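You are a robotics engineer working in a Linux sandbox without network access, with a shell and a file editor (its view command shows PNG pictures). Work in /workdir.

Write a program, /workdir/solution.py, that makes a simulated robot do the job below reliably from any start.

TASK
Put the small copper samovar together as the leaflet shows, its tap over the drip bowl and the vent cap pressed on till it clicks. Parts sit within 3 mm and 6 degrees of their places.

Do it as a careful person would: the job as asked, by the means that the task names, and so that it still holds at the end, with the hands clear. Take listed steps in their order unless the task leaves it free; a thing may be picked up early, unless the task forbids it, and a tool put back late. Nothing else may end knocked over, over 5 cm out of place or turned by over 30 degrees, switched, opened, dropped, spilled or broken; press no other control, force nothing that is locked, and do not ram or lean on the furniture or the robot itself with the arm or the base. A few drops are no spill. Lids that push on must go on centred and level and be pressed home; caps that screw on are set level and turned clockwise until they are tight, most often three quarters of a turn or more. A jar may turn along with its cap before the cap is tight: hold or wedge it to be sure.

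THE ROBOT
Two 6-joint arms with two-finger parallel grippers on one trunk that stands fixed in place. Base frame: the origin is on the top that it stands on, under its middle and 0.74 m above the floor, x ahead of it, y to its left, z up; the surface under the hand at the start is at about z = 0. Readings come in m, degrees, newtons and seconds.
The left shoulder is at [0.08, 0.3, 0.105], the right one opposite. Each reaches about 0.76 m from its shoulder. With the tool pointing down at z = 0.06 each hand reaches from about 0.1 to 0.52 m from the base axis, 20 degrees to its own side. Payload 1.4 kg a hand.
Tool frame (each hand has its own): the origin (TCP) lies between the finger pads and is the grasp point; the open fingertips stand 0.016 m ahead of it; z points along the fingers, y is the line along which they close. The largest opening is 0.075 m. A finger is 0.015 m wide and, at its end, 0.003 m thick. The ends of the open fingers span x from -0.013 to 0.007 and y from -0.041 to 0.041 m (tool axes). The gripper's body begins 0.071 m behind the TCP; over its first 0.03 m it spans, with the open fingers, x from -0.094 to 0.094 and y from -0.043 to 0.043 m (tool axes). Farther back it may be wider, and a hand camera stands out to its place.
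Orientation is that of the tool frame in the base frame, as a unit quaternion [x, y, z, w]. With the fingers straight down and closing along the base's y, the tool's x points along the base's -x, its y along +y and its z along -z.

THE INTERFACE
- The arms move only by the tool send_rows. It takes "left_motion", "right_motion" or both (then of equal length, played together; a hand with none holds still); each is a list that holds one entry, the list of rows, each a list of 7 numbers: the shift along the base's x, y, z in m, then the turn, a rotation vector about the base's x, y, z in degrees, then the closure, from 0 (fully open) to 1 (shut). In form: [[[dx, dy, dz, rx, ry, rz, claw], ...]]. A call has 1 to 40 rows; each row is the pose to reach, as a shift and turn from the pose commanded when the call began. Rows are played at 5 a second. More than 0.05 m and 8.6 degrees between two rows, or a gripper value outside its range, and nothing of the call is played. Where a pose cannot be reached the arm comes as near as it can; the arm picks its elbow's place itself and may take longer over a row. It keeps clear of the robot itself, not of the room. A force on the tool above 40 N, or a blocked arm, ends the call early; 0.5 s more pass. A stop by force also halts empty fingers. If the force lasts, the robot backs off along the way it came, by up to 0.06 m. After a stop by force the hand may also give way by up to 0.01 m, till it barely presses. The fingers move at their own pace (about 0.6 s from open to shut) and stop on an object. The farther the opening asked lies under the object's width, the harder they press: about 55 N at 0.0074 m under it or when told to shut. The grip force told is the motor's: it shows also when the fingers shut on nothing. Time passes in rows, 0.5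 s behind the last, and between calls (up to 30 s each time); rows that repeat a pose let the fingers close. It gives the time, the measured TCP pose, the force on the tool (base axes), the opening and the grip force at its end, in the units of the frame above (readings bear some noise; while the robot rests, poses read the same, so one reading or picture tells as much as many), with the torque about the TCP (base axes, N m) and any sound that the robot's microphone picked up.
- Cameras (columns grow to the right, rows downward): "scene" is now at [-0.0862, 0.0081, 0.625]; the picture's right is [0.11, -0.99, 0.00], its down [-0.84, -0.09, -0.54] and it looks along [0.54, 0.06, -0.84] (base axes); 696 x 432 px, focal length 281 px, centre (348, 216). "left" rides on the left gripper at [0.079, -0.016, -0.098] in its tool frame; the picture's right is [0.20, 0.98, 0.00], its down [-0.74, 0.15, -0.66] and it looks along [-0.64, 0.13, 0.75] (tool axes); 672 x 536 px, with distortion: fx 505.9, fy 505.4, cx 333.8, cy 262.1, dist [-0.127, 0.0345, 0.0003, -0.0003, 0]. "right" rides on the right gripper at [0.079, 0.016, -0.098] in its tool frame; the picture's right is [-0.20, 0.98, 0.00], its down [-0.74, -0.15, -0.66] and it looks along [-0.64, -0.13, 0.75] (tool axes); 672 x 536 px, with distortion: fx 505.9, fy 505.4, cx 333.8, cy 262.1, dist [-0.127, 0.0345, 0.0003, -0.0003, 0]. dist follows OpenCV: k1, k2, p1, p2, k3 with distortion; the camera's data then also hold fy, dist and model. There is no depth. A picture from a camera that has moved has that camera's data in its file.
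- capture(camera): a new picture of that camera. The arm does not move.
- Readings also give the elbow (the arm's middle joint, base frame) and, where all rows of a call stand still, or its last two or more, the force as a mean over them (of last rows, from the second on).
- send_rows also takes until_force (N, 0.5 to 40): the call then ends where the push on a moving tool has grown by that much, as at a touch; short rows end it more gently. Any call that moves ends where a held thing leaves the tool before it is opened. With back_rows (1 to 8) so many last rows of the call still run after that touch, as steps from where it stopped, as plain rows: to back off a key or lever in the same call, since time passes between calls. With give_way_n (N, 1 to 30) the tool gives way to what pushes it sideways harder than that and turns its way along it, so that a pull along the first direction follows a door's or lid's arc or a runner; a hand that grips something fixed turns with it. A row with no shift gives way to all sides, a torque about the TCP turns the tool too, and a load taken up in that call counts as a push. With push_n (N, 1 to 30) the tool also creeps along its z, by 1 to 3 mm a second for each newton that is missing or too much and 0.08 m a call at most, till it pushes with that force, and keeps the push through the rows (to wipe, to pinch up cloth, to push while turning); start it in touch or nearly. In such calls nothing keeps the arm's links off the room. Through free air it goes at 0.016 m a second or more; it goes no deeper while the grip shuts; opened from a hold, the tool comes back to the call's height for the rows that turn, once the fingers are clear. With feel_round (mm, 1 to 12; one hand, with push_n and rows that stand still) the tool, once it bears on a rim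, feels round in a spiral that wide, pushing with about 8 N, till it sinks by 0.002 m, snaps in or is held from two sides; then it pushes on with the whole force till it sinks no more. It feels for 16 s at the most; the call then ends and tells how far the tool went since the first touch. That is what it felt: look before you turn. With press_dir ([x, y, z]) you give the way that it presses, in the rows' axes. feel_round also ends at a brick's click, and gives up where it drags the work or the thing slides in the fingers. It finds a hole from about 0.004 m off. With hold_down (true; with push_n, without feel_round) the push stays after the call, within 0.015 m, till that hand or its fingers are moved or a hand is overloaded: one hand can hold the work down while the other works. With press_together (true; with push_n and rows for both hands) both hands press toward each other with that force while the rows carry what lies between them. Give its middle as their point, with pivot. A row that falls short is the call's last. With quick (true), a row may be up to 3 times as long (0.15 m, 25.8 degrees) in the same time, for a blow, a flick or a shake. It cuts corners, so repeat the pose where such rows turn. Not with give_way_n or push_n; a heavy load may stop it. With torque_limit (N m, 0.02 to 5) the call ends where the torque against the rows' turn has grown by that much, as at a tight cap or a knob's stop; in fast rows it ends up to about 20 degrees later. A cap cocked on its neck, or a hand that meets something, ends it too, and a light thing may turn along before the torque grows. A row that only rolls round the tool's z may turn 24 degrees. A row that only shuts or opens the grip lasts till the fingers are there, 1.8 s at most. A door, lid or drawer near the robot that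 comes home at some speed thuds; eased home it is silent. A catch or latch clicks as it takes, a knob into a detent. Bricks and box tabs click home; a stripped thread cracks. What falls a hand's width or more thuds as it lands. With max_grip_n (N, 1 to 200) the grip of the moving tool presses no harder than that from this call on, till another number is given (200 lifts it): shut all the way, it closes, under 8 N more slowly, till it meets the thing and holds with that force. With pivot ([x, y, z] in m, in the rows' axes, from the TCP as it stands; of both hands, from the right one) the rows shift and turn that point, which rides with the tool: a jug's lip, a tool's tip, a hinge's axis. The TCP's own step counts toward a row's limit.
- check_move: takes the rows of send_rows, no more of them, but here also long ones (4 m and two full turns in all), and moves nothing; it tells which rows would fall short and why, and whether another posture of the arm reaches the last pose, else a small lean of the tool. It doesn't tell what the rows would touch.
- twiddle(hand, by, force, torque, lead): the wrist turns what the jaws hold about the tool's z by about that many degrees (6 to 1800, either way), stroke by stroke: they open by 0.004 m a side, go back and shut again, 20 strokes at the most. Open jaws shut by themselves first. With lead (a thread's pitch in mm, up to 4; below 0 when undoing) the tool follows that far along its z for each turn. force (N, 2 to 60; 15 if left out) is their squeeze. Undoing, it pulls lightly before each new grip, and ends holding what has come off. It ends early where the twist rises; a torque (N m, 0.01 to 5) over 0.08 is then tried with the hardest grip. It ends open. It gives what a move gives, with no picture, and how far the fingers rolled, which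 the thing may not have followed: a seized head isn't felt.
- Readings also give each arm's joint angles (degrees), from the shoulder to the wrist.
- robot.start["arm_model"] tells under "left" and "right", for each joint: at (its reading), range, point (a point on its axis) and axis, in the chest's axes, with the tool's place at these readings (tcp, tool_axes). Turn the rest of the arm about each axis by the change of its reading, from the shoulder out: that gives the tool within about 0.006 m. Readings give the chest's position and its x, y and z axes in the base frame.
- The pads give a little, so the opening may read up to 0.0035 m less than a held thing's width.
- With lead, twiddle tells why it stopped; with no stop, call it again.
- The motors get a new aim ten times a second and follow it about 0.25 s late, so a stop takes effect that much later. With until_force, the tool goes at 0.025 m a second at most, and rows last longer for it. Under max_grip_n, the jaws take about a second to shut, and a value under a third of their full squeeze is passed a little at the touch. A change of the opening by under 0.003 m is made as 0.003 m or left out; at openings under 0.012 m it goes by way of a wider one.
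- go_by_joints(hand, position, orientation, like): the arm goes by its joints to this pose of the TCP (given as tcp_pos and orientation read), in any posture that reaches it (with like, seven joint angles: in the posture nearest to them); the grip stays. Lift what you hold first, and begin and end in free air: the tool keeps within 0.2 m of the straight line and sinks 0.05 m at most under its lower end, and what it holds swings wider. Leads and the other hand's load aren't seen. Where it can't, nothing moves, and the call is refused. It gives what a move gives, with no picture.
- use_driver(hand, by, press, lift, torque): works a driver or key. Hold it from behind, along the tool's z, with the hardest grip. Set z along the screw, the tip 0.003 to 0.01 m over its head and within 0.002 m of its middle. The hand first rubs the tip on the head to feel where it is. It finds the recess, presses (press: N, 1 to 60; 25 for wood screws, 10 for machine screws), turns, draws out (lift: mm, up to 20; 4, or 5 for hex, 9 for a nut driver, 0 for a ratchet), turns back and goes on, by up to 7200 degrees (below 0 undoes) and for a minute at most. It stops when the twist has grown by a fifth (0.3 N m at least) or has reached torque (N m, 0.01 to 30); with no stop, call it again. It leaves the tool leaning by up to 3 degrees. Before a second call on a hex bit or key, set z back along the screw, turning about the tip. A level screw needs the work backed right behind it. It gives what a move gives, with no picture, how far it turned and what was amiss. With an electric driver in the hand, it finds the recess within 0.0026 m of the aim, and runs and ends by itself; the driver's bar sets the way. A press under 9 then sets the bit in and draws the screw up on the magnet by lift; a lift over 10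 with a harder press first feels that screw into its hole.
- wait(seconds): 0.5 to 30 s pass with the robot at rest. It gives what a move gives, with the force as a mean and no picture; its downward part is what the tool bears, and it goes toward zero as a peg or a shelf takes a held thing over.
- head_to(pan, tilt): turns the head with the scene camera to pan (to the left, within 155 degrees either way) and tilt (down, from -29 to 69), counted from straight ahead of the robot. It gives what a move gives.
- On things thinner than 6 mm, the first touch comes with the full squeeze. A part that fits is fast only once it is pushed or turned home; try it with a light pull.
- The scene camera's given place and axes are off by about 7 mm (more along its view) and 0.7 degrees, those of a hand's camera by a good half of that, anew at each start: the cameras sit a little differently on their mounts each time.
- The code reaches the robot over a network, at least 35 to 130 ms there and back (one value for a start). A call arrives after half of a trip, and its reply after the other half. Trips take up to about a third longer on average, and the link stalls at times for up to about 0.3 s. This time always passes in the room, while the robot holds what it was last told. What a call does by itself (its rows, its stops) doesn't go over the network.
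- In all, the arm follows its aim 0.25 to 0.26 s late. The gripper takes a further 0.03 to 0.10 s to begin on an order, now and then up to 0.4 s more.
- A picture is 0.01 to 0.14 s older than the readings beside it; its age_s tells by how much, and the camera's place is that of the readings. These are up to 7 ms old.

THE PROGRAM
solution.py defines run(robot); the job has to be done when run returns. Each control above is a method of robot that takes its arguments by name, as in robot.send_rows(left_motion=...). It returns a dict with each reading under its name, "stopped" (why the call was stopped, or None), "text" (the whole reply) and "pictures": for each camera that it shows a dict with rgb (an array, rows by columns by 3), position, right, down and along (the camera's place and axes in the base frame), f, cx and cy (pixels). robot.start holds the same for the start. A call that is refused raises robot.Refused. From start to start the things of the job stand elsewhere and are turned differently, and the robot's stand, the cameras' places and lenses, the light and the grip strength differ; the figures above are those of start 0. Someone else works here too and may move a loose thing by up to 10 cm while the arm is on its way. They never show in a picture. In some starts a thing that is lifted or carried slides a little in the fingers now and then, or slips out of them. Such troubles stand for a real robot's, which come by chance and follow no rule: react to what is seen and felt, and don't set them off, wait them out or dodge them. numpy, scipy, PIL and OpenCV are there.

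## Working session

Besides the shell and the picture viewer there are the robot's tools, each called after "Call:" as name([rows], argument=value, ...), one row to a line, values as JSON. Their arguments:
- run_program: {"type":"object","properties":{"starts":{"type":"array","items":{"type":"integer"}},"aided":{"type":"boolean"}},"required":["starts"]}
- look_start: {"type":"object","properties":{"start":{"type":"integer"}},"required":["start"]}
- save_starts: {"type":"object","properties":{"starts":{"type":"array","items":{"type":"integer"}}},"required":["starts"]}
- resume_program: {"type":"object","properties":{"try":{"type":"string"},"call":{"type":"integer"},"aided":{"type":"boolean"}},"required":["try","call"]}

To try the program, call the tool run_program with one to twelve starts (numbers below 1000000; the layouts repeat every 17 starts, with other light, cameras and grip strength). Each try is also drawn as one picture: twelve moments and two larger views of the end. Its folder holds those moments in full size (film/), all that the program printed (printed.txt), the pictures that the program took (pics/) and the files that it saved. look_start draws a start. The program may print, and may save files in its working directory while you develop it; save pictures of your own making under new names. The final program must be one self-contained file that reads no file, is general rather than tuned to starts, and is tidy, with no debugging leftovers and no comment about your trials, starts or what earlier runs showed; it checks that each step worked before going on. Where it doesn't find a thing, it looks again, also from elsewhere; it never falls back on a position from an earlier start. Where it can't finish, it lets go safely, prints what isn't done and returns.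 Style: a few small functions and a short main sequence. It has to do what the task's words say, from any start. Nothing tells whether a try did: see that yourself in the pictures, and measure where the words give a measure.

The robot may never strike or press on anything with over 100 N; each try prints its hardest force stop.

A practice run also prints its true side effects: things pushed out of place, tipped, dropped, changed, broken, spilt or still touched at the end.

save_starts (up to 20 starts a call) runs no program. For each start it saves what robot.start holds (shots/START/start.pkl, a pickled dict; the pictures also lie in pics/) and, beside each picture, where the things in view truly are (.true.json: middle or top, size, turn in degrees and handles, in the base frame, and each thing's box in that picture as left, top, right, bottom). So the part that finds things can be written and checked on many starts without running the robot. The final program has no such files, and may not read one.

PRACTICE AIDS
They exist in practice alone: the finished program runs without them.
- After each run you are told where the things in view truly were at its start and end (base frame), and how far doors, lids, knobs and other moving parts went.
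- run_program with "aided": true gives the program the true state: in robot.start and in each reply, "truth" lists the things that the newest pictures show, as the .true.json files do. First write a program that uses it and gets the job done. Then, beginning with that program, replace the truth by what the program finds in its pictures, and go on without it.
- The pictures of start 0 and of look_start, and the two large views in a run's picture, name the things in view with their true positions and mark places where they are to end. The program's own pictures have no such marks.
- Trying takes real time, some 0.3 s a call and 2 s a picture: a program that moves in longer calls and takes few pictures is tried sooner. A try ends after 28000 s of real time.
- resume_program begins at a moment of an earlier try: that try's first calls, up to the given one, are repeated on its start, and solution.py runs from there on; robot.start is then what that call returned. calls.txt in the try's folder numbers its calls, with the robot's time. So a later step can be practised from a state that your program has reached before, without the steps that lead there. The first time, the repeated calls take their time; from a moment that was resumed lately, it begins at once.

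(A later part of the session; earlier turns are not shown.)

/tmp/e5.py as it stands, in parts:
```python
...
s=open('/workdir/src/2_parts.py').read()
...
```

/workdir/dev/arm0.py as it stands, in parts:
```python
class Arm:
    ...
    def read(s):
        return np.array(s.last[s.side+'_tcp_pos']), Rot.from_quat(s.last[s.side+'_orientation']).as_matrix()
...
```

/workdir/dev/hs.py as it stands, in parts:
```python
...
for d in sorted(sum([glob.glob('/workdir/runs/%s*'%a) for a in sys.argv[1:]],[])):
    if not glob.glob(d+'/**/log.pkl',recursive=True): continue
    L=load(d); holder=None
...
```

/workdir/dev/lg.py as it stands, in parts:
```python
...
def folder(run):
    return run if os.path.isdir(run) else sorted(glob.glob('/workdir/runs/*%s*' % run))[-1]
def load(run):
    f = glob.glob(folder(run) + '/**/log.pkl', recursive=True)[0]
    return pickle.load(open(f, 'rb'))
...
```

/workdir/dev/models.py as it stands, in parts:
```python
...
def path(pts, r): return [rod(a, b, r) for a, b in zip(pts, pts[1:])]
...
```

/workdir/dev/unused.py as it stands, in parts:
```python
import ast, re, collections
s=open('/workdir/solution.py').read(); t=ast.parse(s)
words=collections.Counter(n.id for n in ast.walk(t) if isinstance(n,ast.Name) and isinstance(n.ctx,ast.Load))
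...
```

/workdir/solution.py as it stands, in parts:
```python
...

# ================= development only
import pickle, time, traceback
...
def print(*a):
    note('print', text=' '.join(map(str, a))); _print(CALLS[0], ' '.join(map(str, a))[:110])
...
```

Call:
run_program(starts=[1003], aided=true)

```text
start 1003: the program ran to its end; ended at 757 s after 427 calls; force stops 0; side effects: none; picture: runs/029_start1003/film.png
truly, at the start (base frame, m): iron grate middle [0.125, 0.156, 0.012], turned -170.0 degrees; brass drip bowl middle [0.17, 0.35, 0.013], turned -144.0 degrees; copper samovar tank middle [0.47, 0.3, 0.07], turned 164.0 degrees; brass tap key middle [0.551, -0.093, 0.022], turned -71.0 degrees; copper samovar lid middle [0.46, -0.03, 0.02], turned -90.0 degrees; brass crown middle [0.508, -0.168, 0.024], turned -12.0 degrees; small white teapot middle [0.449, -0.284, 0.028], turned 157.0 degrees; steel tea infuser middle [0.314, 0.384, 0.026], turned -93.0 degrees; small teapot lid middle [0.149, 0.01, 0.013], turned -65.0 degrees; brass vent cap middle [0.185, 0.246, 0.009], turned -155.0 degrees; samovar foot middle [0.36, 0.11, 0.028], turned -90.0 degrees; green tray middle [0.38, 0.11, 0.01], turned -90.0 degrees; samovar leaflet middle [0.705, 0.136, 0.193], turned -90.0 degrees
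truly, at the end (base frame, m): brass drip bowl middle [0.292, 0.109, 0.024], turned 157.0 degrees; copper samovar tank middle [0.374, 0.11, 0.104], turned -92.0 degrees; brass tap key middle [0.317, 0.112, 0.094], turned -93.0 degrees; copper samovar lid middle [0.401, 0.109, 0.138], turned -97.0 degrees; brass crown middle [0.4, 0.11, 0.166], turned -1.0 degrees; small white teapot middle [0.4, 0.11, 0.204], turned -94.0 degrees; steel tea infuser middle [0.4, 0.11, 0.222], turned -171.0 degrees; small teapot lid middle [0.401, 0.11, 0.248], turned -24.0 degrees
388 Going back: the tap key has come off its place.
427 The samovar is put together.
427 calls 427 cpu 190 clock 757.0
```

```bash
cd /workdir; export OMP_NUM_THREADS=1; V=1 python3 dev/pr.py 029 | cut -c1-900; python3 dev/rep.py 029; python3 dev/lg.py 029 see 150 427 | grep -E "see . (foot|tank|lid|tap key|teapot) [ H]|>|print" | grep -v -E ">(line_up|take|lower|let_go)" | cut -c1-170
```

```text
029_start1003 263 pitch 22 head 2 {tank0 lid0 vent0 foot0} {tank0 lid0 vent0 foot0} -2.9/4[0 1] -2.9/5[0 1] -2.8/-1[0 0] -2.2/8[1 0] -1.3/3[4 -1] -0.3/5[5 -2] 0.5/10[4 -2] 1.5/6[3 -1] 2.5/13[3 -1] 3.4/14[3 -2] 4.3/16[4 -3] SNAP 15.6/6[-13 9]
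029_start1003 L0 calls 427 regrips {'tap key': 2, 'vent cap': 2} 261:snap(vent cap) | OFF tap key[0 2 0] y-3 t0 lid[1 -1 0] y-7 t0 vent cap[1 -6 1] y0 t0 teapot[0 0 0] y-4 t0
     388:Going back: the tap key has come off its place. 427:The samovar is put together.
151  see r foot  ok 0.70 inn [-0.3 0.9 -0.4] [0 0 0]  e-t [-5.3 5.7 -0.2] tilt 0/0 yaw 1/0
151  see r tank  ok 0.60/0.62 inn [-0.7 0.5 0.0] [-0 0 0]  e-t [-5.2 5.8 -0.4] tilt 0/0 yaw 1/0
151  see r lid  ok 0.75 inn [0.1 0.1 0.1] [-0 -0 0]  e-t [-3.8 6.4 -0.8] tilt 0/0 yaw 0/0
151  see r tap key HELD ok 0.47/0.50 inn [-0.4 0.1 0.1] [0 0 1]  e-t [-6.8 5.6 0.1] tilt 0/1 yaw 2/-2
164 >verify right
165  see r foot  ok 0.72 inn [-0.6 -0.1 -0.0] [-0 -0 0]  e-t [-5.7 5.5 -0.2] tilt 0/0 yaw 1/0
165  see r tank  ok 0.61 inn [0.0 -0.1 0.1] [-0 0 0]  e-t [-6.5 5.6 -0.4] tilt 0/0 yaw 1/1
165  see r lid  ok 0.73 inn [-0.1 -0.1 0.1] [-0 -0 -0]  e-t [-3.8 6.4 -0.8] tilt 0/0 yaw 0/0
165  see r tap key  ok 0.51/0.55 inn [-1.9 0.6 0.6] [0 0 -2]  e-t [-6.5 5.8 -0.3] tilt 0/0 yaw -1/-10
165 >pick lid
167  see r lid  ok 0.82/0.82 inn [0.1 0.6 -0.6] [0 0 0]  e-t [-3.8 6.4 -0.8] tilt 0/0 yaw 0/0
169  see r lid  ok 0.75/0.76 inn [-0.7 1.4 0.2] [0 -0 0]  e-t [-3.8 6.4 -0.8] tilt 0/0 yaw 1/0
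174  see r lid HELD ok 0.69/0.69 inn [0.3 0.1 -0.0] [0 -0 0]  e-t [-3.4 6.7 0.7] tilt 0/0 yaw 1/0
174 >put lid
176  see r lid HELD ok 0.77/0.77 inn [0.0 0.0 -0.0] [-0 0 0]  e-t [-3.5 5.3 -0.4] tilt 0/0 yaw 1/1
176  see r tank  ok 0.73/0.73 inn [1.8 -2.2 0.2] [-0 -0 0]  e-t [-6.1 5.3 -0.4] tilt 0/0 yaw 1/1
178  see r lid HELD ok 0.74/0.74 inn [0.0 -0.0 -0.0] [-0 -0 -0]  e-t [-4.6 5.4 0.8] tilt 2/2 yaw 1/1
178  see r tank  ok 0.58/0.60 inn [1.2 0.3 1.0] [0 0 -0]  e-t [-5.9 5.5 -0.4] tilt 0/0 yaw 1/1
196 >verify right
197  see r lid  ok 0.68/0.68 inn [-0.8 0.6 -0.8] [-0 -0 0]  e-t [-5.9 7.4 -1.4] tilt 0/0 yaw 1/0
197 >inspect lid
199  see r tank  ok 0.70 inn [0.5 -0.2 0.7] [-0 -0 0]  e-t [-6.0 5.5 -0.4] tilt 0/0 yaw 1/1
199  see r lid  ok 0.66/0.66 inn [1.0 -1.0 0.4] [0 0 -0]  e-t [-5.5 6.5 -1.4] tilt 0/0 yaw 1/0
199 >pick vent cap
211 >put vent cap
223 >pick vent cap
225  see l teapot  ok 0.61 inn [0.4 0.7 3.3] [0 -0 0]  e-t [-1.4 6.4 0.1] tilt 0/0 yaw -112/-113
227  see l teapot  ok 0.62 inn [-0.4 0.0 -0.7] [0 -0 0]  e-t [-0.8 7.1 0.3] tilt 0/0 yaw -112/-113
232  see l teapot  ok 0.73 inn [0.1 0.6 2.2] [0 -0 0]  e-t [-0.5 7.3 0.4] tilt 0/0 yaw -112/-113
232 >put vent cap
234  see l lid  ok 0.69/0.70 inn [-0.1 -1.0 -0.1] [0 -0 -0]  e-t [-5.3 7.2 -1.4] tilt 0/0 yaw 1/0
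236  see l lid  ok 0.65/0.67 inn [-0.0 -0.4 -0.1] [-0 -0 -0]  e-t [-5.0 7.2 -1.3] tilt 0/0 yaw 1/0
244 >verify left
245 >press vent cap
247  see l lid  ok 0.65/0.65 inn [0.1 -1.0 0.8] [0 -0 -0]  e-t [-4.9 7.2 -1.3] tilt 0/0 yaw 1/0
249  see l lid  ok 0.58/0.59 inn [0.7 1.6 -0.4] [0 -0 0]  e-t [-4.6 7.8 -1.3] tilt 0/0 yaw 1/0
263 >verify left
263 >inspect vent cap
265  see l lid  ok 0.60 inn [-0.1 -2.4 0.6] [-0 -0 0]  e-t [-5.6 8.0 -1.2] tilt 0/0 yaw 1/-7
265 >pick crown
267  see l teapot  ok 0.69 inn [-1.4 1.9 0.8] [0 -0 0]  e-t [-0.9 7.1 0.4] tilt 0/0 yaw -112/-113
269  see l teapot  ok 0.58 inn [-0.3 0.5 0.2] [0 -0 -0]  e-t [-0.9 7.0 0.4] tilt 0/0 yaw -112/-113
276 >put crown
278  see l tank  ok 0.72/0.72 inn [-0.4 3.8 0.3] [-0 -0 -4]  e-t [-5.8 7.1 -0.5] tilt 0/0 yaw -4/-2
280  see l tank  ok 0.80/0.80 inn [-0.1 0.9 0.4] [-0 0 2]  e-t [-11.3 7.8 -0.4] tilt 0/0 yaw -2/-2
280  see l lid  ok 0.54 inn [0.8 -0.1 0.2] [0 -0 -1]  e-t [-11.1 7.0 -1.1] tilt 0/0 yaw -4/-7
294 >verify left
295  see l lid  ok 0.66 inn [-0.5 -0.8 0.2] [0 -0 -1]  e-t [-10.8 5.9 -1.1] tilt 0/0 yaw -5/-7
295 >pick teapot
298  see r teapot  ok 0.68/0.68 inn [-0.2 0.7 0.1] [0 -0 -0]  e-t [-5.4 6.7 0.3] tilt 0/0 yaw -112/-113
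300  see r teapot  ok 0.61/0.61 inn [0.7 0.2 -0.7] [0 -0 -0]  e-t [-5.4 6.6 0.3] tilt 0/0 yaw -112/-113
305  see r teapot HELD ok 0.54/0.54 inn [0.4 0.6 0.3] [0 -0 0]  e-t [-4.1 6.6 1.4] tilt 0/1 yaw -112/-112
305 >put teapot
308  see r teapot HELD ok 0.48/0.49 inn [-0.0 -0.2 -0.0] [-0 0 -0]  e-t [-8.9 6.0 -0.4] tilt 1/1 yaw -5/-5
310  see r teapot HELD ok 0.50/0.50 inn [-0.0 -0.1 -0.0] [-0 0 -0]  e-t [-9.4 5.6 1.0] tilt 2/2 yaw -4/-5
310 >inspect teapot
313  see l tank  ok 0.52 inn [0.2 -0.6 -0.7] [0 0 0]  e-t [-10.7 6.3 -0.5] tilt 0/0 yaw -3/-2
313  see l lid  ok 0.58 inn [-0.2 -0.1 0.2] [0 0 -0]  e-t [-10.1 5.8 -1.0] tilt 0/0 yaw -5/-7
313  see l teapot HELD ok 0.56/0.56 inn [-1.1 -0.4 -1.2] [-0 -0 -0]  e-t [-9.6 6.3 0.0] tilt 2/2 yaw -4/-5
324 >verify right
325  see r teapot  ok 0.60/0.60 inn [1.0 0.6 0.4] [0 -0 0]  e-t [-9.1 6.4 -0.7] tilt 0/0 yaw -3/-4
325 >inspect teapot
327  see r teapot  ok 0.64/0.64 inn [-1.2 0.9 -0.5] [-0 -0 0]  e-t [-9.5 6.7 -0.8] tilt 0/0 yaw -3/-4
327 >pick infuser
338 >put infuser
340  see l teapot  ok 0.62/0.62 inn [-0.5 -0.1 -0.4] [-0 -0 -0]  e-t [-9.2 6.5 -0.7] tilt 0/0 yaw -3/-4
342  see l teapot  ok 0.58/0.58 inn [0.2 0.5 0.6] [-0 0 0]  e-t [-9.2 6.7 -0.7] tilt 0/0 yaw -3/-4
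356 >verify left
357  see l teapot  ok 0.53 inn [0.4 0.7 -0.2] [0 0 0]  e-t [-9.0 7.2 -0.7] tilt 0/0 yaw -3/-4
357 >pick teapot lid
366 >put teapot lid
370  see l teapot  ok 0.53 inn [-0.1 0.0 0.3] [-0 0 -0]  e-t [-9.0 7.2 -0.7] tilt 0/0 yaw -3/-4
377 >verify left
378 >look_over None
380  see l foot  ok 0.77/0.77 inn [-0.5 0.9 -0.6] [0 0 0]  e-t [-9.7 9.2 -0.3] tilt 0/0 yaw -4/0
380  see l tank  ok 0.55/0.61 inn [0.5 -0.7 0.0] [-0 -0 2] MOVED e-t [-9.9 6.6 -0.5] tilt 0/0 yaw -1/-2
380  see l teapot  ok 0.51/0.56 inn [0.3 -0.3 0.1] [-0 -0 -2] MOVED e-t [-8.5 6.6 -0.6] tilt 0/0 yaw -4/-4
380  see l lid  ok 0.70/0.70 inn [-0.1 0.3 -0.2] [-0 0 -2]  e-t [-10.0 7.2 -1.0] tilt 0/0 yaw -6/-7
380  see l tap key  ok 0.28/0.59 inn [0.6 -4.4 -0.1] [-0 -0 -6] MOVED e-t [-10.4 5.8 -0.5] tilt 0/0 yaw -12/-14
382  see l tank  ok 0.62/0.63 inn [-0.2 2.4 0.0] [-0 -0 2]  e-t [-10.6 5.4 -0.5] tilt 0/0 yaw -2/-2
382  see l teapot  ok 0.57/0.63 inn [-0.2 -0.3 0.2] [-0 -0 -3] MOVED e-t [-9.6 5.0 -0.5] tilt 0/0 yaw -4/-4
382  see l lid  ok 0.71/0.71 inn [0.0 0.3 0.0] [0 -0 -2]  e-t [-10.8 5.7 -1.0] tilt 0/0 yaw -6/-7
386  see r foot  ok 0.76/0.76 inn [-1.9 1.4 0.3] [0 0 0]  e-t [-10.5 8.7 -0.3] tilt 0/0 yaw -6/0
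386  see r tank  ok 0.44/0.53 inn [0.8 -0.2 -0.2] [-0 -0 3] MOVED e-t [-10.6 4.9 -0.5] tilt 0/0 yaw -2/-2
386  see r teapot  ok 0.49/0.57 inn [0.1 1.1 -0.2] [-0 -0 -2] MOVED e-t [-9.5 5.7 -0.5] tilt 0/0 yaw -3/-4
386  see r lid  ok 0.53/0.54 inn [-0.2 -0.3 -0.1] [-0 0 -2]  e-t [-10.6 5.8 -1.0] tilt 0/0 yaw -5/-7
388  see r teapot  ok 0.62/0.63 inn [-1.0 1.4 0.6] [0 -0 0]  e-t [-10.7 5.4 -0.4] tilt 0/0 yaw -3/-4
388  see r lid  ok 0.54/0.55 inn [0.2 0.5 -0.1] [-0 -0 -0]  e-t [-11.7 5.8 -1.0] tilt 0/0 yaw -6/-7
388 print {'text': 'Going back: the tap key has come off its place.'}
388 >pick tap key
390  see r tank  FAIL 0.32 inn [1.2 -0.1 0.7] [0 -0 -0]  e-t [-11.9 6.8 -0.5] tilt 0/0 yaw -4/-2
390  see r teapot  FAIL 0.35 inn [0.4 -0.7 0.6] [0 -0 -0]  e-t [-10.8 5.6 -0.5] tilt 0/0 yaw -3/-4
390  see r lid  ok 0.70 inn [1.0 -0.2 0.5] [-0 0 -0]  e-t [-11.4 6.1 -1.0] tilt 0/0 yaw -6/-7
390  see r tap key  ok 0.52/0.53 inn [1.3 -2.6 -0.6] [0 -0 2]  e-t [-10.2 8.4 -1.2] tilt 0/0 yaw -13/-14
392  see r tank  FAIL 0.40 inn [-0.6 -0.1 -0.3] [0 0 0]  e-t [-11.4 6.6 -0.5] tilt 0/0 yaw -4/-2
392  see r lid  ok 0.66 inn [-0.9 1.6 -0.6] [0 -0 -0]  e-t [-11.8 6.1 -1.0] tilt 0/0 yaw -6/-7
392  see r teapot  FAIL 0.00 inn [0.0 0.0 0.0] [-0 -0 0]  e-t [-10.9 5.7 -0.4] tilt 0/0 yaw -3/-4
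392  see r tap key  ok 0.51/0.55 inn [-0.6 -2.1 0.1] [0 -0 1]  e-t [-10.5 9.1 -1.1] tilt 0/0 yaw -13/-14
397  see r tank  ok 0.56 inn [0.1 -0.5 1.4] [-0 -0 0]  e-t [-11.8 6.2 -0.5] tilt 0/0 yaw -4/-3
397  see r teapot  FAIL 0.00 inn [0.0 0.0 -0.0] [0 -0 -0]  e-t [-10.8 6.2 -0.5] tilt 0/0 yaw -3/-5
397  see r lid  ok 0.63 inn [-0.2 0.0 -0.2] [0 0 -0]  e-t [-11.8 5.7 -1.0] tilt 0/0 yaw -5/-7
397  see r tap key HELD ok 0.51/0.52 inn [0.4 -2.1 0.6] [-2 -0 0]  e-t [-10.8 7.3 -1.1] tilt 1/1 yaw -12/-13
397 >put tap key
399  see r tank  ok 0.48/0.63 inn [1.9 1.7 -0.8] [0 -0 2] MOVED e-t [-9.2 7.0 -0.5] tilt 0/0 yaw -1/-3
399  see r lid  ok 0.57 inn [-0.0 -0.3 -0.0] [0 -0 -0]  e-t [-9.2 7.4 -1.0] tilt 0/0 yaw -3/-7
399  see r teapot  FAIL 0.00 inn [-0.0 0.0 0.0] [-0 0 0]  e-t [-8.4 8.0 -0.5] tilt 0/0 yaw -1/-5
399  see r tap key HELD ok 0.51/0.53 inn [-0.0 -0.4 0.0] [-0 -0 0]  e-t [-9.2 6.2 -1.5] tilt 0/1 yaw -7/-8
401  see r tank  ok 0.50/0.51 inn [0.5 -0.1 0.2] [-0 -0 0]  e-t [-9.8 6.0 -0.5] tilt 0/0 yaw -2/-3
401  see r lid  ok 0.63 inn [0.4 -0.1 -0.2] [0 -0 -0]  e-t [-9.5 6.7 -1.1] tilt 0/0 yaw -3/-7
401  see r teapot  FAIL 0.00 inn [0.0 -0.0 -0.0] [0 0 -0]  e-t [-8.6 7.2 -0.5] tilt 0/0 yaw -1/-5
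401  see r tap key HELD ok 0.50/0.56 inn [-0.0 -0.5 -0.0] [-0 -0 0]  e-t [-9.4 6.0 -1.1] tilt 1/0 yaw -6/-7
410 >verify right
411  see r tank  ok 0.48 inn [-0.8 -1.0 0.5] [0 0 0]  e-t [-10.0 6.5 -0.5] tilt 0/0 yaw -1/-2
411  see r teapot  FAIL 0.26 inn [-0.2 0.1 0.1] [0 -0 -0]  e-t [-9.0 6.5 -0.5] tilt 0/0 yaw -1/-4
411  see r lid  ok 0.56 inn [-0.0 0.1 -0.0] [0 0 0]  e-t [-9.9 5.9 -1.1] tilt 0/0 yaw -3/-7
411  see r tap key  ok 0.57/0.56 inn [0.3 -1.2 -0.6] [0 -0 2]  e-t [-10.4 5.5 -0.9] tilt 0/0 yaw -3/-3
411 >inspect tap key
413  see r foot  ok 0.59 inn [-2.6 2.0 -0.2] [0 0 3]  e-t [-10.3 8.4 -0.2] tilt 0/0 yaw -3/0
413  see r tank  ok 0.52 inn [-0.1 -0.1 0.3] [-0 0 -0]  e-t [-10.5 7.1 -0.5] tilt 0/0 yaw -1/-2
413  see r teapot  FAIL 0.00 inn [0.0 0.0 0.0] [0 -0 -0]  e-t [-9.4 7.2 -0.5] tilt 0/0 yaw -1/-4
413  see r lid  ok 0.53 inn [0.1 0.2 0.0] [-0 0 0]  e-t [-10.2 6.7 -1.1] tilt 0/0 yaw -3/-7
413  see r tap key  ok 0.50/0.51 inn [-0.3 -0.8 0.1] [-0 0 -0]  e-t [-10.7 6.1 -0.9] tilt 0/0 yaw -3/-3
413 >look_over None
417  see l foot  ok 0.74/0.72 inn [-1.5 0.4 -0.6] [0 0 -0]  e-t [-12.7 7.4 -0.2] tilt 0/0 yaw -2/0
417  see l tank  ok 0.60/0.61 inn [0.0 -0.2 0.2] [0 -0 -0]  e-t [-13.2 6.8 -0.4] tilt 0/0 yaw -2/-2
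417  see l teapot  ok 0.53/0.60 inn [0.2 -0.5 0.0] [-0 -0 -3] MOVED e-t [-11.8 6.3 -0.4] tilt 0/0 yaw -4/-4
417  see l lid  ok 0.65/0.65 inn [0.0 0.1 -0.1] [-0 -0 -2]  e-t [-12.8 5.8 -1.0] tilt 0/0 yaw -6/-7
417  see l tap key  ok 0.49/0.58 inn [0.0 -3.1 0.1] [0 0 4] MOVED e-t [-13.4 6.2 -0.8] tilt 0/0 yaw -1/-3
419  see l teapot  ok 0.64/0.66 inn [0.7 1.6 0.1] [0 -0 -1]  e-t [-11.6 6.7 -0.4] tilt 0/0 yaw -3/-4
419  see l lid  ok 0.64/0.67 inn [0.4 0.1 -0.1] [-0 0 -2] MOVED e-t [-12.1 6.2 -1.0] tilt 0/0 yaw -6/-7
423  see r foot  ok 0.78/0.78 inn [-1.9 -0.3 -0.6] [-0 0 -0]  e-t [-12.6 8.8 -0.2] tilt 0/0 yaw -3/0
423  see r tank  ok 0.48/0.47 inn [0.2 -0.0 -0.0] [0 0 1]  e-t [-12.8 7.3 -0.4] tilt 0/0 yaw -2/-2
423  see r teapot  ok 0.64/0.64 inn [-0.2 -0.0 0.1] [0 -0 -1]  e-t [-11.8 7.6 -0.4] tilt 0/0 yaw -3/-4
423  see r lid  ok 0.52/0.52 inn [-0.0 0.1 -0.1] [-0 -0 -0]  e-t [-12.7 7.0 -1.0] tilt 0/0 yaw -6/-7
425  see r teapot  ok 0.62/0.62 inn [-1.0 1.0 0.6] [0 0 -0]  e-t [-12.2 8.0 -0.4] tilt 0/0 yaw -3/-4
425  see r lid  ok 0.51/0.52 inn [0.2 0.1 0.1] [0 -0 0]  e-t [-13.1 7.2 -1.0] tilt 0/0 yaw -6/-7
427 print {'text': 'The samovar is put together.'}
427 print {'text': 'calls 427 cpu 190 clock 757.0'}
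```

```bash
cd /workdir; export OMP_NUM_THREADS=1; python3 dev/lg.py 029 play 144 166 | cut -c1-170; python3 dev/lg.py 029 all 236 265 | cut -c1-170;  V=1 python3 dev/pr.py 025 026 027 | sed -e 's/{[^}]*}//g' | cut -c1-330
```

```text
144  play r tool [539.8 -88.1 34.8] lag [-3.4 0.4 -0.3] [0.2 0.7 0.1] F [-7.7 -3.7 0.1] open 40.9 
145  play r tool [541.6 -88.2 35.1] lag [-1.5 0.3 -0.0] [0.4 0.2 0.0] F [5.4 3.1 1.9] open 27.4 
145 >take right
146  play r tool [543.3 -86.5 91.5] lag [0.2 2.0 -3.9] [0.4 0.1 -0.0] F [-0.9 0.4 -4.3] open 27.4 load [549.4 -84.4 56.1] tilt 0.1
147 >put tap key
148  play r tool [300.6 115.7 142.1] lag [-1.5 0.9 0.8] [0.2 0.3 0.5] F [-1.8 -9.1 -4.7] open 27.4 load [307.7 115.9 106.8] tilt 0.3
148 >line_up tap key
149 facing {'margin': 165.0, 'yaw': 0}
150  play r tool [302.7 116.4 134.2] lag [-1.0 2.2 0.9] [0.3 0.5 0.5] F [-3.1 -7.8 -3.6] open 27.4 load [309.9 116.2 99.1] tilt 0.1
151 facing {'margin': 162.8, 'yaw': 0}
152  play r tool [300.8 113.1 127.9] lag [-2.1 -0.0 0.7] [-0.4 0.9 0.6] F [0.6 0.7 1.4] open 27.4 load [308.0 112.4 92.8] tilt 0.7
153  play r tool [301.9 114.3 124.1] lag [-2.2 -1.5 0.6] [-0.5 0.9 0.4] F [-1.6 -5.6 -2.3] open 27.4 load [309.2 113.4 88.9] tilt 0.9
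154  play r tool [302.4 116.8 123.1] lag [-2.0 -0.5 -0.3] [-0.3 0.8 0.4] F [-2.6 -9.5 -2.9] open 27.4 load [309.7 116.0 88.0] tilt 0.6
155  play r tool [302.2 116.5 122.8] lag [-1.8 0.2 -0.6] [-0.4 0.8 0.6] F [1.0 1.3 3.2] open 27.4 load [309.5 115.7 87.7] tilt 0.7
156  play r tool [301.5 115.3 119.2] lag [-2.3 -0.1 -4.2] [-0.7 0.9 0.4] F [2.8 10.3 2.1] open 27.4 load [308.7 114.3 84.1] tilt 1.0
157  play r tool [301.8 115.3 119.1] lag [-2.6 -0.8 -4.3] [-0.6 0.9 0.3] F [-0.7 -2.0 -1.9] open 27.4 load [309.0 114.3 84.0] tilt 1.0
157 >lower tap key
158  play r tool [301.9 115.5 116.9] lag [-2.6 -1.1 -1.5] [-0.6 0.9 0.3] F [1.4 5.3 2.6] open 27.4 load [309.2 114.6 81.8] tilt 1.0
159  play r tool [301.5 115.2 109.8] lag [-3.1 -1.6 -3.6] [-0.9 0.9 0.4] F [2.6 10.7 2.8] open 27.4 load [308.7 114.1 74.7] tilt 1.2
160  play r tool [302.1 115.2 108.2] lag [-2.8 -2.2 -2.6] [-0.9 0.9 0.4] F [2.6 8.7 3.4] open 27.4 load [309.4 114.1 73.1] tilt 1.2
161  play r tool [302.1 115.2 107.8] lag [-2.7 -2.7 -1.0] [-1.0 0.8 0.3] F [-0.2 3.2 2.8] open 27.4 load [309.5 114.1 72.7] tilt 1.3
162  play r tool [301.8 114.9 105.5] lag [-3.0 -3.6 -1.3] [-1.1 0.8 0.3] F [1.2 8.8 5.2] open 27.4 load [309.1 113.6 70.4] tilt 1.4
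162 <lower -0.0016551134575199383
162 >let_go right
163  play r tool [302.4 117.5 105.7] lag [-2.4 -1.0 -1.0] [-0.5 0.6 0.3] F [0.6 0.6 0.9] open 37.5 
164  play r tool [261.3 121.1 157.3] lag [-1.4 1.0 0.9] [0.7 0.4 0.3] F [-1.6 -9.3 -5.7] open 37.5 
164 >verify right
165 >pick lid
166  play r tool [418.7 -59.5 82.9] lag [-3.0 -1.0 0.6] [-0.4 0.5 -0.7] F [0.2 -0.6 2.5] open 64.4 
236 facing {'margin': 56.8, 'yaw': 0}
236  see l lid  ok 0.65/0.67 inn [-0.0 -0.4 -0.1] [-0 -0 -0]  e-t [-5.0 7.2 -1.3] tilt 0/0 yaw 1/0
236  see l crown  ok 0.74 inn [-0.4 0.1 0.2] [-0 -0 -0]  e-t [-2.0 8.2 -0.5] tilt 0/0
236  see l vent cap HELD ok 0.59/0.59 inn [0.4 0.1 -0.3] [0 0 0]  e-t [-6.0 8.6 -0.7] tilt 1/0
237  play l tool [433.2 120.3 166.9] lag [-2.6 2.0 -1.9] [0.6 0.6 0.6] F [6.4 -2.8 3.5] open 14.0 load [435.4 118.0 144.7] tilt 0.9
238  play l tool [435.0 120.0 167.3] lag [-3.0 2.6 -0.2] [0.4 0.4 0.4] F [-6.5 3.1 -4.7] open 14.0 load [437.3 117.6 145.1] tilt 0.7
239  play l tool [435.8 119.2 166.5] lag [-2.5 2.2 0.7] [0.4 0.3 0.5] F [-6.3 3.4 -3.3] open 14.0 load [438.1 116.7 144.4] tilt 0.6
240  play l tool [435.4 119.6 164.6] lag [-2.4 2.2 -0.3] [0.4 0.4 0.5] F [4.6 -1.7 2.5] open 14.0 load [437.7 117.1 142.4] tilt 0.7
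240 >lower vent cap
241  play l tool [435.9 119.2 158.5] lag [-1.8 1.8 -1.4] [0.4 0.6 0.6] F [8.3 -3.4 4.0] open 14.0 load [438.2 116.8 136.3] tilt 0.8
242  play l tool [435.7 118.9 157.7] lag [-1.8 1.3 -0.2] [0.4 0.4 0.4] F [6.9 -3.2 5.2] open 14.0 load [437.9 116.4 135.5] tilt 0.7
242 <lower 3.7842612920363505e-05
242 >let_go left
243  play l tool [435.4 119.3 156.4] lag [-2.1 1.7 -1.5] [0.4 0.4 0.4] F [3.1 -1.0 0.7] open 25.2 
244  play l tool [423.5 132.8 221.4] lag [1.5 0.2 1.3] [-0.1 -0.7 0.6] F [-8.7 2.6 -6.5] open 25.2 
244 >verify left
245  see l crown  ok 0.73 inn [1.5 1.3 -0.5] [0 -0 0]  e-t [-1.9 8.3 -0.5] tilt 0/0
245  see l vent cap  ok 0.56/0.56 inn [-0.7 0.7 -0.1] [-0 0 0]  e-t [-5.9 8.6 -0.6] tilt 0/0
245 >press vent cap
246  play l tool [407.1 119.6 224.3] lag [-1.7 0.4 -1.6] [0.1 0.7 -0.7] F [7.0 -2.5 5.4] open 0.0 
247 facing {'margin': 42.0, 'yaw': 0}
247  see l lid  ok 0.65/0.65 inn [0.1 -1.0 0.8] [0 -0 -0]  e-t [-4.9 7.2 -1.3] tilt 0/0 yaw 1/0
247  see l vent cap  ok 0.49/0.50 inn [0.9 -0.5 -1.1] [-0 1 -0]  e-t [-5.8 7.9 -1.0] tilt 0/0
248  play l tool [434.2 116.7 184.0] lag [-4.1 0.0 0.4] [0.0 0.7 0.1] F [-4.6 3.0 -2.5] open 0.0 
249 facing {'margin': 67.4, 'yaw': 0}
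249  see l lid  ok 0.58/0.59 inn [0.7 1.6 -0.4] [0 -0 0]  e-t [-4.6 7.8 -1.3] tilt 0/0 yaw 1/0
249  see l vent cap  ok 0.47/0.49 inn [-0.3 0.1 -0.2] [-0 0 0]  e-t [-5.9 8.1 -1.0] tilt 0/0
250  play l tool [436.6 118.0 169.4] lag [-4.2 0.6 -1.2] [0.4 1.1 0.4] F [6.8 -4.8 4.5] open 0.0 
251  play l tool [436.6 118.0 169.4] lag [-4.2 1.3 -1.2] [0.4 1.1 0.4] F [5.2 -4.4 5.2] open 0.0 
252  play l tool [436.6 117.6 169.3] lag [-4.3 1.6 -1.3] [0.4 1.1 0.4] F [-1.9 0.5 -0.9] open 0.0 
253  play l tool [436.8 117.5 168.7] lag [-4.0 1.7 1.1] [0.3 0.8 0.8] F [3.2 -2.4 7.8] open 0.0 
254  play l tool [439.6 116.4 167.8] lag [-0.9 0.8 3.4] [0.0 -0.2 0.7] F [-2.9 0.7 3.1] open 0.0 
255  play l tool [441.2 115.7 166.8] lag [4.0 -0.9 5.7] [-0.5 -1.6 0.5] F [-2.8 1.4 5.0] open 0.0 
256  play l tool [439.5 115.4 166.0] lag [7.4 -2.9 8.2] [-0.9 -2.7 0.2] F [1.7 -2.1 9.8] open 0.0 
257  play l tool [439.0 115.9 165.0] lag [10.5 -4.4 10.4] [-1.2 -3.6 -0.1] F [-5.7 2.2 6.2] open 0.0 
258  play l tool [439.4 116.1 163.9] lag [14.2 -5.7 12.6] [-1.9 -4.6 -0.2] F [1.4 -1.9 13.3] open 0.0 
259  play l tool [439.2 115.2 163.0] lag [17.8 -7.9 15.0] [-2.4 -5.5 -0.3] F [1.2 -0.9 14.3] open 0.0 
260  play l tool [440.2 114.6 162.2] lag [22.6 -10.6 17.4] [-3.1 -6.8 0.1] F [2.5 -0.9 16.3] open 0.0 
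261 SOUND ['heard: snap']
261  play l tool [424.0 125.4 151.0] lag [11.7 -2.6 8.3] [-0.6 -3.7 0.7] F [2.9 -0.4 6.0] open 0.0 
262  play l tool [440.8 116.8 171.4] lag [-0.2 0.8 1.1] [0.2 -0.4 -0.7] F [-6.2 4.2 -4.4] open 0.0 
263  play l tool [409.1 119.6 221.3] lag [1.6 -0.2 -1.5] [0.1 -0.4 -0.4] F [-0.3 1.5 -3.9] open 0.0 
263 >verify left
263 <press None
263 >inspect vent cap
264  play l tool [414.9 160.2 222.5] lag [-2.1 1.7 -2.4] [0.9 0.8 0.9] F [4.0 0.1 1.2] open 0.0 
265  see l lid  ok 0.60 inn [-0.1 -2.4 0.6] [-0 -0 0]  e-t [-5.6 8.0 -1.2] tilt 0/0 yaw 1/-7
265  see l vent cap  ok 0.07/0.50 inn [-0.5 -5.1 1.2] [0 -0 -2] MOVED e-t [-4.2 6.9 -1.4] tilt 0/0
265 >pick crown
025_start40 236 pitch 31 head -35   -1.1/6[-0 1] -2.5/-4[2 -1] -1.6/5[3 -1] -2.1/4[1 -1] -2.1/4[1 -1] -1.1/6[1 -1] -0.8/4[1 -2] -0.1/4[1 -2] 0.4/6[1 -2] 1.3/13[5 -3] 1.8/12[4 -2] 2.9/10[3 -1] 3.8/13[1 -2] SNAP 4.8/15[3 -3]
025_start41 261 pitch 31 head -35   -4.4/3[1 -0] -3.0/6[1 -1] -3.2/6[1 -0] -3.2/6[1 -0] -3.4/5[1 -0] -2.9/-4[1 0] -1.9/-1[0 -0] -1.2/11[1 0] -0.6/11[2 0] 0.1/12[3 -2] 0.6/13[4 -3] SNAP 1.8/14[4 -2]
025_start46 250 pitch 25 head -6   -0.9/7[1 -0] -0.3/9[2 -1] 0.6/10[5 -3] 1.8/11[4 -2] 2.0/7[2 -1] 3.0/14[6 -2] 3.9/14[5 -2] 4.4/14[4 -3] 6.5/19[3 -2] 7.3/18[3 -2] 8.2/24[5 -2] 10.4/24[3 -3] -3.9/-5[6 -2]
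025_start46 271 pitch 26 head -6   -4.0/3[1 0] -3.9/3[1 0] -3.5/3[1 -0] -1.1/8[1 -1] -0.2/8[3 -0] 0.6/10[3 -2] 1.4/10[6 -2] 2.2/7[3 -2] 2.9/15[3 -2] 3.9/16[5 -2] 4.7/14[5 -3] 5.8/18[5 -3] 7.8/21[5 -3] 8.4/22[4 -2] 11.7/24[-1 0] -3.2/-4[3 -2]
025_start46 286 pitch 26 head -6   -3.4/2[0 -0] -0.6/9[3 -0] -0.1/10[4 -1] 0.4/6[3 -2] 1.5/12[3 -2] SNAP 2.6/9[4 -2]
025_start53 249 pitch 25 head 15   -4.2/2[1 0] -2.5/5[0 -1] -2.3/6[-0 -1] -2.0/7[-0 -0] -0.8/9[2 2] -0.5/8[2 2] 0.4/6[3 2] 1.5/11[4 3] 2.4/14[3 3] 3.2/17[4 3] 4.0/18[3 2] 5.5/18[4 3] 6.8/19[1 2] 8.4/23[0 3] -4.3/-4[4 -1]
025_start53 268 pitch 26 head 21   -2.2/5[-1 -2] -2.1/-1[-1 -1] -2.9/-4[0 0] -3.2/0[0 2] -2.5/4[1 1] -1.5/9[0 2] -1.1/4[1 1] -0.0/10[4 3] 0.1/10[1 3] 1.1/13[4 3] 1.8/11[2 2] SNAP 3.1/16[2 2]
025_start67 306 pitch 25 head -10   -4.4/2[2 0] -4.4/0[2 -1] -2.1/6[1 -0] -2.1/5[1 -0] -2.2/7[1 -0] -1.6/8[1 -0] -0.8/9[2 -1] -0.1/11[4 -1] 0.5/14[4 -2] 0.7/10[3 -2] 2.2/15[4 -1] 3.1/13[4 -1] 4.4/18[6 -3] 5.9/20[2 -1] 6.5/22[3 -2] 9.0/24[2 -2] -3.3/-5[3 -1]
025_start67 330 pitch 25 head -9   -1.9/4[-1 1] -2.7/-4[0 1] -2.8/-2[0 0] -1.5/9[1 -0] -0.7/10[4 -2] -0.2/11[4 -2] 0.3/7[4 -2] 0.8/10[3 -2] 2.2/13[3 0] 3.5/14[5 -2] 3.8/14[5 -2] 5.4/19[1 -0] 6.6/21[4 -0] 7.9/21[6 -3] 9.2/24[3 -3] -4.8/-4[5 -1]
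025_start67 352 pitch 25 head -10   -3.4/3[-1 -0] -4.0/-4[1 -0] -4.1/1[1 -0] -2.6/6[0 -0] -2.0/7[-0 -1] -1.1/10[2 -2] -0.5/10[4 -2] 0.1/12[5 -2] 1.0/8[3 -2] 1.6/10[2 -1] 2.4/13[3 -1] 3.5/16[6 -2] 4.1/18[5 -2] 6.1/21[3 -2] 6.7/21[2 -2] 10.0/26[-2 1] -4.7/-5[5 -2]
025_start67 375 pitch 26 head -10   -3.2/2[1 0] -2.1/3[0 -1] -2.0/7[1 -0] -2.1/3[1 -0] -1.8/7[1 -0] -1.2/1[1 -1] -0.2/5[3 -3] 0.4/12[6 -3] 1.6/12[4 -2] 2.1/16[3 -1] 3.0/18[3 -0] 3.4/15[3 -1] 5.2/18[6 -2] 6.6/20[3 -2] 7.6/23[3 -1] 10.8/24[1 2] -3.8/-6[5 -1]
025_start67 387 pitch 26 head -11   -4.6/2[1 -0] -1.8/7[1 -1] -0.8/6[3 -1] -0.5/10[3 -3] -0.1/5[3 -1] SNAP 1.5/13[3 -1]
026_start52 258 pitch 31 head 30   -2.0/-3[-2 -1] -4.5/-6[2 1] -2.3/6[1 1] -2.4/6[1 1] -2.9/2[1 0] -2.9/-6[1 0] -1.5/9[1 0] -0.7/10[1 2] -0.1/9[2 1] 0.1/9[3 3] 0.7/6[1 1] SNAP 2.2/12[2 2]
026_start54 342 pitch 26 head -9   -4.0/2[2 -1] -3.6/3[1 -0] -2.5/4[1 -1] -1.0/8[1 -0] -0.4/9[2 0] -0.2/8[3 -1] 0.6/8[4 0] 2.3/13[8 1] 2.7/14[6 -1] SNAP 3.1/14[3 -0]
026_start56 270 pitch 31 head -35   -2.4/5[1 0] -2.4/5[1 0] -2.4/5[0 -1] -2.6/5[0 -0] -2.5/0[0 -1] -2.3/6[-1 -1] -1.3/8[0 -0] -0.9/6[-0 -1] 0.1/10[3 -3] 0.1/4[1 -1] 1.5/13[2 -2] 2.3/13[3 -1] 3.0/9[2 -2] 3.8/11[2 -3] 4.4/13[2 -3] 5.2/18[2 -2] 6.3/17[3 -3] 8.1/22[1 -2] 9.1/20[2 -4]
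026_start56 288 pitch 30 head -36   -1.2/6[-2 1] -4.2/-4[1 -1] -1.8/7[-0 -0] -1.3/7[-0 -0] -1.0/-1[1 -1] -0.2/2[1 -2] 0.3/3[2 -2] 0.9/6[3 -3] 1.6/12[3 -2] 2.4/12[3 -3] 2.5/16[-1 -1] SNAP 4.1/14[1 -2]
026_start61 258 pitch 26 head -16   -3.1/6[1 -0] -3.2/1[1 -1] -3.3/5[0 -1] -3.4/-0[0 -1] -2.9/6[1 -0] -2.1/4[1 -1] -1.4/10[4 -1] -0.5/7[3 -2] 0.5/13[5 -3] SNAP 1.7/11[3 -2]
026_start64 237 pitch 26 head -20   -2.8/2[1 -0] -1.7/5[1 0] -0.6/7[1 -0] -0.3/9[2 -0] 0.3/10[3 -2] 1.1/12[5 -2] 1.6/12[5 -2] 2.8/10[3 -2] SNAP 3.6/15[3 -2]
026_start66 334 pitch 26 head -10   -4.9/2[2 -1] -2.2/4[2 0] -1.4/4[1 0] -0.7/7[1 -1] 0.0/9[1 -1] 0.6/2[4 -2] 1.3/5[5 -2] 1.7/12[4 -1] SNAP 3.2/9[4 -2]
027_start55 243 pitch 31 head 31   -3.2/-2[-0 0] -2.3/9[2 1] -1.8/9[3 2] -1.4/11[2 2] -1.1/9[0 1] -0.5/12[4 3] -0.0/7[2 3] 0.9/10[2 2] SNAP 2.1/13[1 2]
027_start59 262 pitch 31 head -35   -3.0/6[1 -0] -3.0/5[1 -0] -3.1/5[1 -0] -3.2/5[1 -0] -3.3/5[0 -0] -2.7/-0[0 -0] -1.9/-2[1 0] -1.3/5[1 -0] -0.4/3[1 -2] 0.4/11[3 -3] 0.9/12[3 -3] SNAP 1.6/14[3 -2]
027_start60 285 pitch 31 head -34   -1.2/6[-1 -0] -3.3/-5[2 -1] -1.9/5[2 -1] -2.0/5[2 -1] -2.0/6[2 -1] -1.2/7[1 -1] -0.6/-3[2 -1] -0.3/10[3 -1] 0.3/2[2 -2] 1.5/5[3 -4] 1.7/13[5 -4] 2.2/15[4 -2] 3.2/14[2 -3] SNAP 4.9/17[3 -2]
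027_start62 258 pitch 26 head -30   -4.5/-1[-1 1] -2.0/11[0 0] -0.9/9[3 -2] -0.2/4[3 -2] 0.5/4[2 -1] SNAP 3.5/12[2 -2]
027_start65 289 pitch 26 head -6   -0.8/5[-1 1] -0.6/2[-0 1] -3.2/-1[2 -1] -1.2/6[2 -0] -1.5/4[2 -1] -0.9/1[2 -0] -0.2/8[2 -1] 0.3/9[2 -0] 1.5/7[3 -1] SNAP 2.7/7[2 -2]
027_start71 290 pitch 26 head -9   -2.8/5[1 -1] -2.1/9[1 -0] -1.3/4[2 -0] -0.6/10[6 0] -0.1/13[6 0] SNAP 1.1/10[4 -0]
```

```bash
cd /workdir; cat dev/peek.py; echo ------; cat dev/replay.py; echo ------; cat dev/flex2.py | head -40; ls runs | head -60 | tr '\n' ' '; df -h /workdir | tail -1
```

```text
_press2, _steer2 = Job.press, Arm.steer
def press2(self, part):
    def steer(arm, *a, **k):
        _steer2(arm, *a, **k); arm.robot.capture(camera=arm.name)
    Arm.steer = steer
    try: return _press2(self, part)
    finally: Arm.steer = _steer2
Job.press = press2
------
"""replay.py runs [v] [k=v ...]: the estimator on logged pictures, against the truth"""
from lg import *
OFFS={'foot':-.040,'tank':-.0255}
def centre(p): return apply(p.where(), p.middle+[OFFS.get(p.name,0),0,0])[0]
class Fake:
    def __init__(s,start): s.start=start
    def capture(s,camera): return {'pictures':{camera:s.pic}}
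def replay(run,verbose=False):
    L=load(run); st=dict(L[0][4]); st['pictures']={c:unpack(p) for c,p in st['pictures'].items()}
    r=Fake(st); job=Job(r); arms={a.name:a for a in job.arms}; P={p.name:p for p in job.parts}; T={}; fits=[]; stats=dict(rel=[],moved=[],fail=[],seat=[],nis=[],score=[])
    oldloc=View.locate
    def loc(self,*a,**k): f=oldloc(self,*a,**k); fits.append((f,a[2],a[3])); return f
    View.locate=loc
    oldsee=job.belief.see; now=[0]
    def see(eye,part,strays=(),*a):
        del fits[:]; ok=oldsee(eye,part,strays,*a); f,g,S=fits[0]; far=fits[-1][0]
        moved=len(fits)>1 and far.score>max(f.score+.03,Belief.FOUND) and far.merit>f.merit+6
        inn=twist(inv(g)@(far if moved else f).T)
        if moved: stats['moved'].append((now[0],part.name,'H' if part.held else ''))
        if not ok and strays: stats['fail'].append((now[0],part.name,'H' if part.held else ''))
        if ok and not moved: stats['nis'].append(inn@inv(S)@inn); stats['score'].append(f.score)
        if verbose:
            t=T.get(part.name)
            print(now[0],eye.name[0],part.name,'HELD' if part.held else '','ok' if ok else 'FAIL','%.2f'%f.score,'(%.2f %+.0f)'%(far.score,far.merit-f.merit) if len(fits)>1 else '','MOVED'*int(moved),'inn',fmt(inn[:3]/MM),fmt(inn[3:]/DEG),'nis %.0f'%(inn@inv(S)@inn),'e-t',fmt((centre(part)-t['centre'])/MM) if t else '', 'tilt %.1f/%s'%(tilt_of(part.where())/DEG,t['tilt']) if t else '')
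        return ok
    job.belief.see=see
    def place(p):
        M=true_pose(T[p.name]); M[2,3]=job.planner.floor(M[:,3])
        job.belief.forget(p,M if p.folds<24 else pose(M[:3,3]),p.stray(4,3)); p.flat=T[p.name]['tilt']<3
    cur=None; arm=None; phase=None; releasing=released=False
    for i,e in enumerate(L):
        now[0]=e[1]
        if e[0]=='call':
            fresh=set()
            for t in e[4].get('truth') or []: T[NAMES.get(t['name'],t['name'])]=t; fresh.add(NAMES.get(t['name']))
            if e[2]=='send_rows':
                arm=arms[[k for k in e[3] if k.endswith('_motion')][0][:-7]]; arm.note(e[4])
            if e[2]=='capture':
                cam=e[3]['camera']; r.pic=unpack(e[4]['pictures'][cam])
                if cam=='scene':
                    if job.foot.T is None:
                        job.planner.tray=pose(np.r_[T['green tray']['centre'][:2],0])
                        for p in job.parts:
                            if p.name in T: place(p)
                    continue
                a=arms[cam]
                if job.foot.T is None: a.picture(); job.belief.see_fingers(a); continue
                keen=[job.foot] if cur is None else [cur]+([cur.parent] if phase=='put' else [])
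                seen=job.look(a,*keen)
                if cur and cur.held and phase=='put' and cur.name in fresh and norm((cur.home()-cur.where())[:2,3])<.02:
                    par=cur.parent; ref=par if par.name!='tank' or cur.name!='tap key' else par
                    d=(centre(cur)-T[cur.name]['centre'])-(centre(ref)-T[ref.name]['centre'])
                    stats['rel'].append((e[1],cur.name,d/MM))
                if released and cur.seated:
                    m=job.misfit(cur); t=T[cur.name]; cur.flat=m<1
                    stats['seat'].append('%s %s %.1f est yaw %.0f true tilt %s yaw %s dz %.0f'%(cur.name,'seen' if cur in seen else 'UNSEEN',m,yaw_of(cur.where())/DEG,t['tilt'],t['yaw']+90,(t['foot_top_z'][0]-cur.home()[2,3])/MM))
                    if m>1 or cur not in seen and t['tilt']>3: job.belief.rebase(cur,None)
                released=False
        elif e[2] in('>pick','>put'): cur=P[e[3]['part']]; phase=e[2][1:]
        elif e[2]=='>take': arm.span=arm.opening+.0015; job.take(arm,cur)
        elif e[2]=='>retreat' and arm.load: job.let_go(arm,norm((cur.home()-cur.where())[:3,3])<.012); released=True
    View.locate=oldloc
    return stats
if __name__=='__main__':
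    for kv in sys.argv[2:]:
        if '=' in kv: exec(kv)
    for run in sys.argv[1].split(','):
        s=replay(run,'v' in sys.argv[2:])
        print('==',run,'moved',s['moved'],'fail',s['fail'],'nis median %.1f p95 %.1f'%(np.median(s['nis']),np.percentile(s['nis'],95)),'score %.2f'%np.mean(s['score']))
        last={n:(c,d) for c,n,d in s['rel']}
        print('  rel',' '.join('%s%s'%(n.split()[-1],fmt(d)) for n,(c,d) in last.items()))
        if 's' in sys.argv[2:]: print('  '+'\n  '.join(s['seat']))
------
exec(open('flex.py').read().split('def feats')[0])
for k,a in ARMS.items():
    for q in (a.q, a.solve(shift(.38,0,.1)@turn(Z,.5*a.side)@turn(Y,np.pi-.3))):
        d=a.tool(a.e0,q); n=a.frames(q)[3]; print(fmt((d-n)[:3,3]/MM),fmt(twist(d@inv(n))[3:]/DEG),end='   ')
    print()
002_start1 003_start1 004_start1 005_start11 006_start11 007_start1 007_start13 008_start11 008_start14 008_start6 009_start6 010_start6 011_start6 012_start1 012_start4 012_start7 012_start8 013_start104 015_start20 015_start25 015_start26 015_start28 015_start32 015_start33 016_start20 017_start20 018_start20 019_start25 019_start26 019_start28 019_start31 019_start32 019_start33 020_start31 021_start33 021_start34 021_start35 021_start36 021_start38 021_start39 022_start12 023_start12 024_start50 025_start40 025_start41 025_start44 025_start46 025_start53 025_start67 026_start52 026_start54 026_start56 026_start61 026_start64 026_start66 027_start55 027_start59 027_start60 027_start62 027_start65 /dev/vda        252G  6.9G   75G   9% /
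```

```bash
cd /workdir; export OMP_NUM_THREADS=1; cat > dev/state.py <<'EOF'
"""state.py RUN TAG[:part] ... : replays a logged run offline and dumps the Job's numeric state at those notes"""
import sys, glob, pickle, os, numpy as np, cv2
run = sorted(glob.glob('/workdir/runs/*%s*' % sys.argv[1]))[-1]
L = pickle.load(open(run + '/log.pkl', 'rb')); calls = [e for e in L if e[0] == 'call']
wanted = {}
for spec in sys.argv[2:]:
    tag, _, part = spec.partition(':')
    n = [e[1] for e in L if e[0] == 'note' and e[2] == '>' + tag and (not part or e[3]['part'] == part)]
    wanted[n[-1] if part else n[0]] = tag + part.replace(' ', '')
G = {}; exec(open(run + '/solution.py').read().split('# ================= development only')[0], G)
def full(r):
    r = dict(r); r['pictures'] = {c: dict(p, rgb=cv2.imdecode(p['rgb'], 1)) for c, p in r['pictures'].items()}; return r
class Stop(BaseException): pass
def dump(job):
    names = {id(a): a.name for a in job.arms + job.parts}
    return dict(cov=job.belief.cov, tray=job.planner.tray, head=job.head.error,
        arms=[dict({k: getattr(a, k) for k in 'error aim gap span way_out mount q_seen q reading opening'.split()}, load=a.load and a.load.name) for a in job.arms],
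        parts=[dict({k: getattr(p, k) for k in 'T sure missed flat fast seat snap failed'.split()}, base=names.get(id(p.base))) for p in job.parts],
        start=dict(calls[0][4], pictures={c: dict(p, rgb=np.zeros((16, 16, 3), np.uint8)) for c, p in calls[0][4]['pictures'].items()}))
class Fake:
    Refused = KeyError
    def __init__(s): s.start, s.n = full(calls[0][4]), 0
    def __getattr__(s, name):
        def call(**kw):
            if s.n in wanted:
                f = '/workdir/dev/states/%s_%s_%d.pkl' % (os.path.basename(run), wanted.pop(s.n), s.n); pickle.dump(SNAP[0], open(f, 'wb')); print(f)
                if not wanted: raise Stop
            s.n += 1; e = calls[s.n]; assert e[2] == name, (s.n, e[2], name)
            for k in kw:
                if k.endswith('motion'): assert np.allclose(kw[k], e[3][k], atol=2e-3), (s.n, abs(np.subtract(kw[k], e[3][k])).max())
            return full(e[4])
        return call
SNAP = [None]; fake = Fake()
for name in {w.split(':')[0] for w in sys.argv[2:]}:
    def wrap(old):
        def new(self, *a, **k):
            if fake.n in wanted: SNAP[0] = pickle.loads(pickle.dumps(dump(self)))
            return old(self, *a, **k)
        return new
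    setattr(G['Job'], name, wrap(getattr(G['Job'], name)))
os.makedirs('/workdir/dev/states', exist_ok=True)
try: G['run'](fake)
except Stop: pass
EOF
(time python3 dev/state.py 029_start1003 press "put:tap key" ) 2>&1 | tail -5 &
(python3 dev/state.py 025_start67 press; python3 dev/state.py 025_start46 press) 2>&1 | tail -5; wait
```

```text
/workdir/dev/states/029_start1003_puttapkey_397.pkl

real	2m54.561s
user	2m52.695s
sys	0m0.379s
                                                             ~~~~^^^^^^
  File "/workdir/dev/state.py", line 18, in dump
    parts=[dict({k: getattr(p, k) for k in 'T sure missed flat fast seat snap failed'.split()}, base=names.get(id(p.base))) for p in job.parts],
                    ~~~~~~~^^^^^^
AttributeError: 'Part' object has no attribute 'missed'
```

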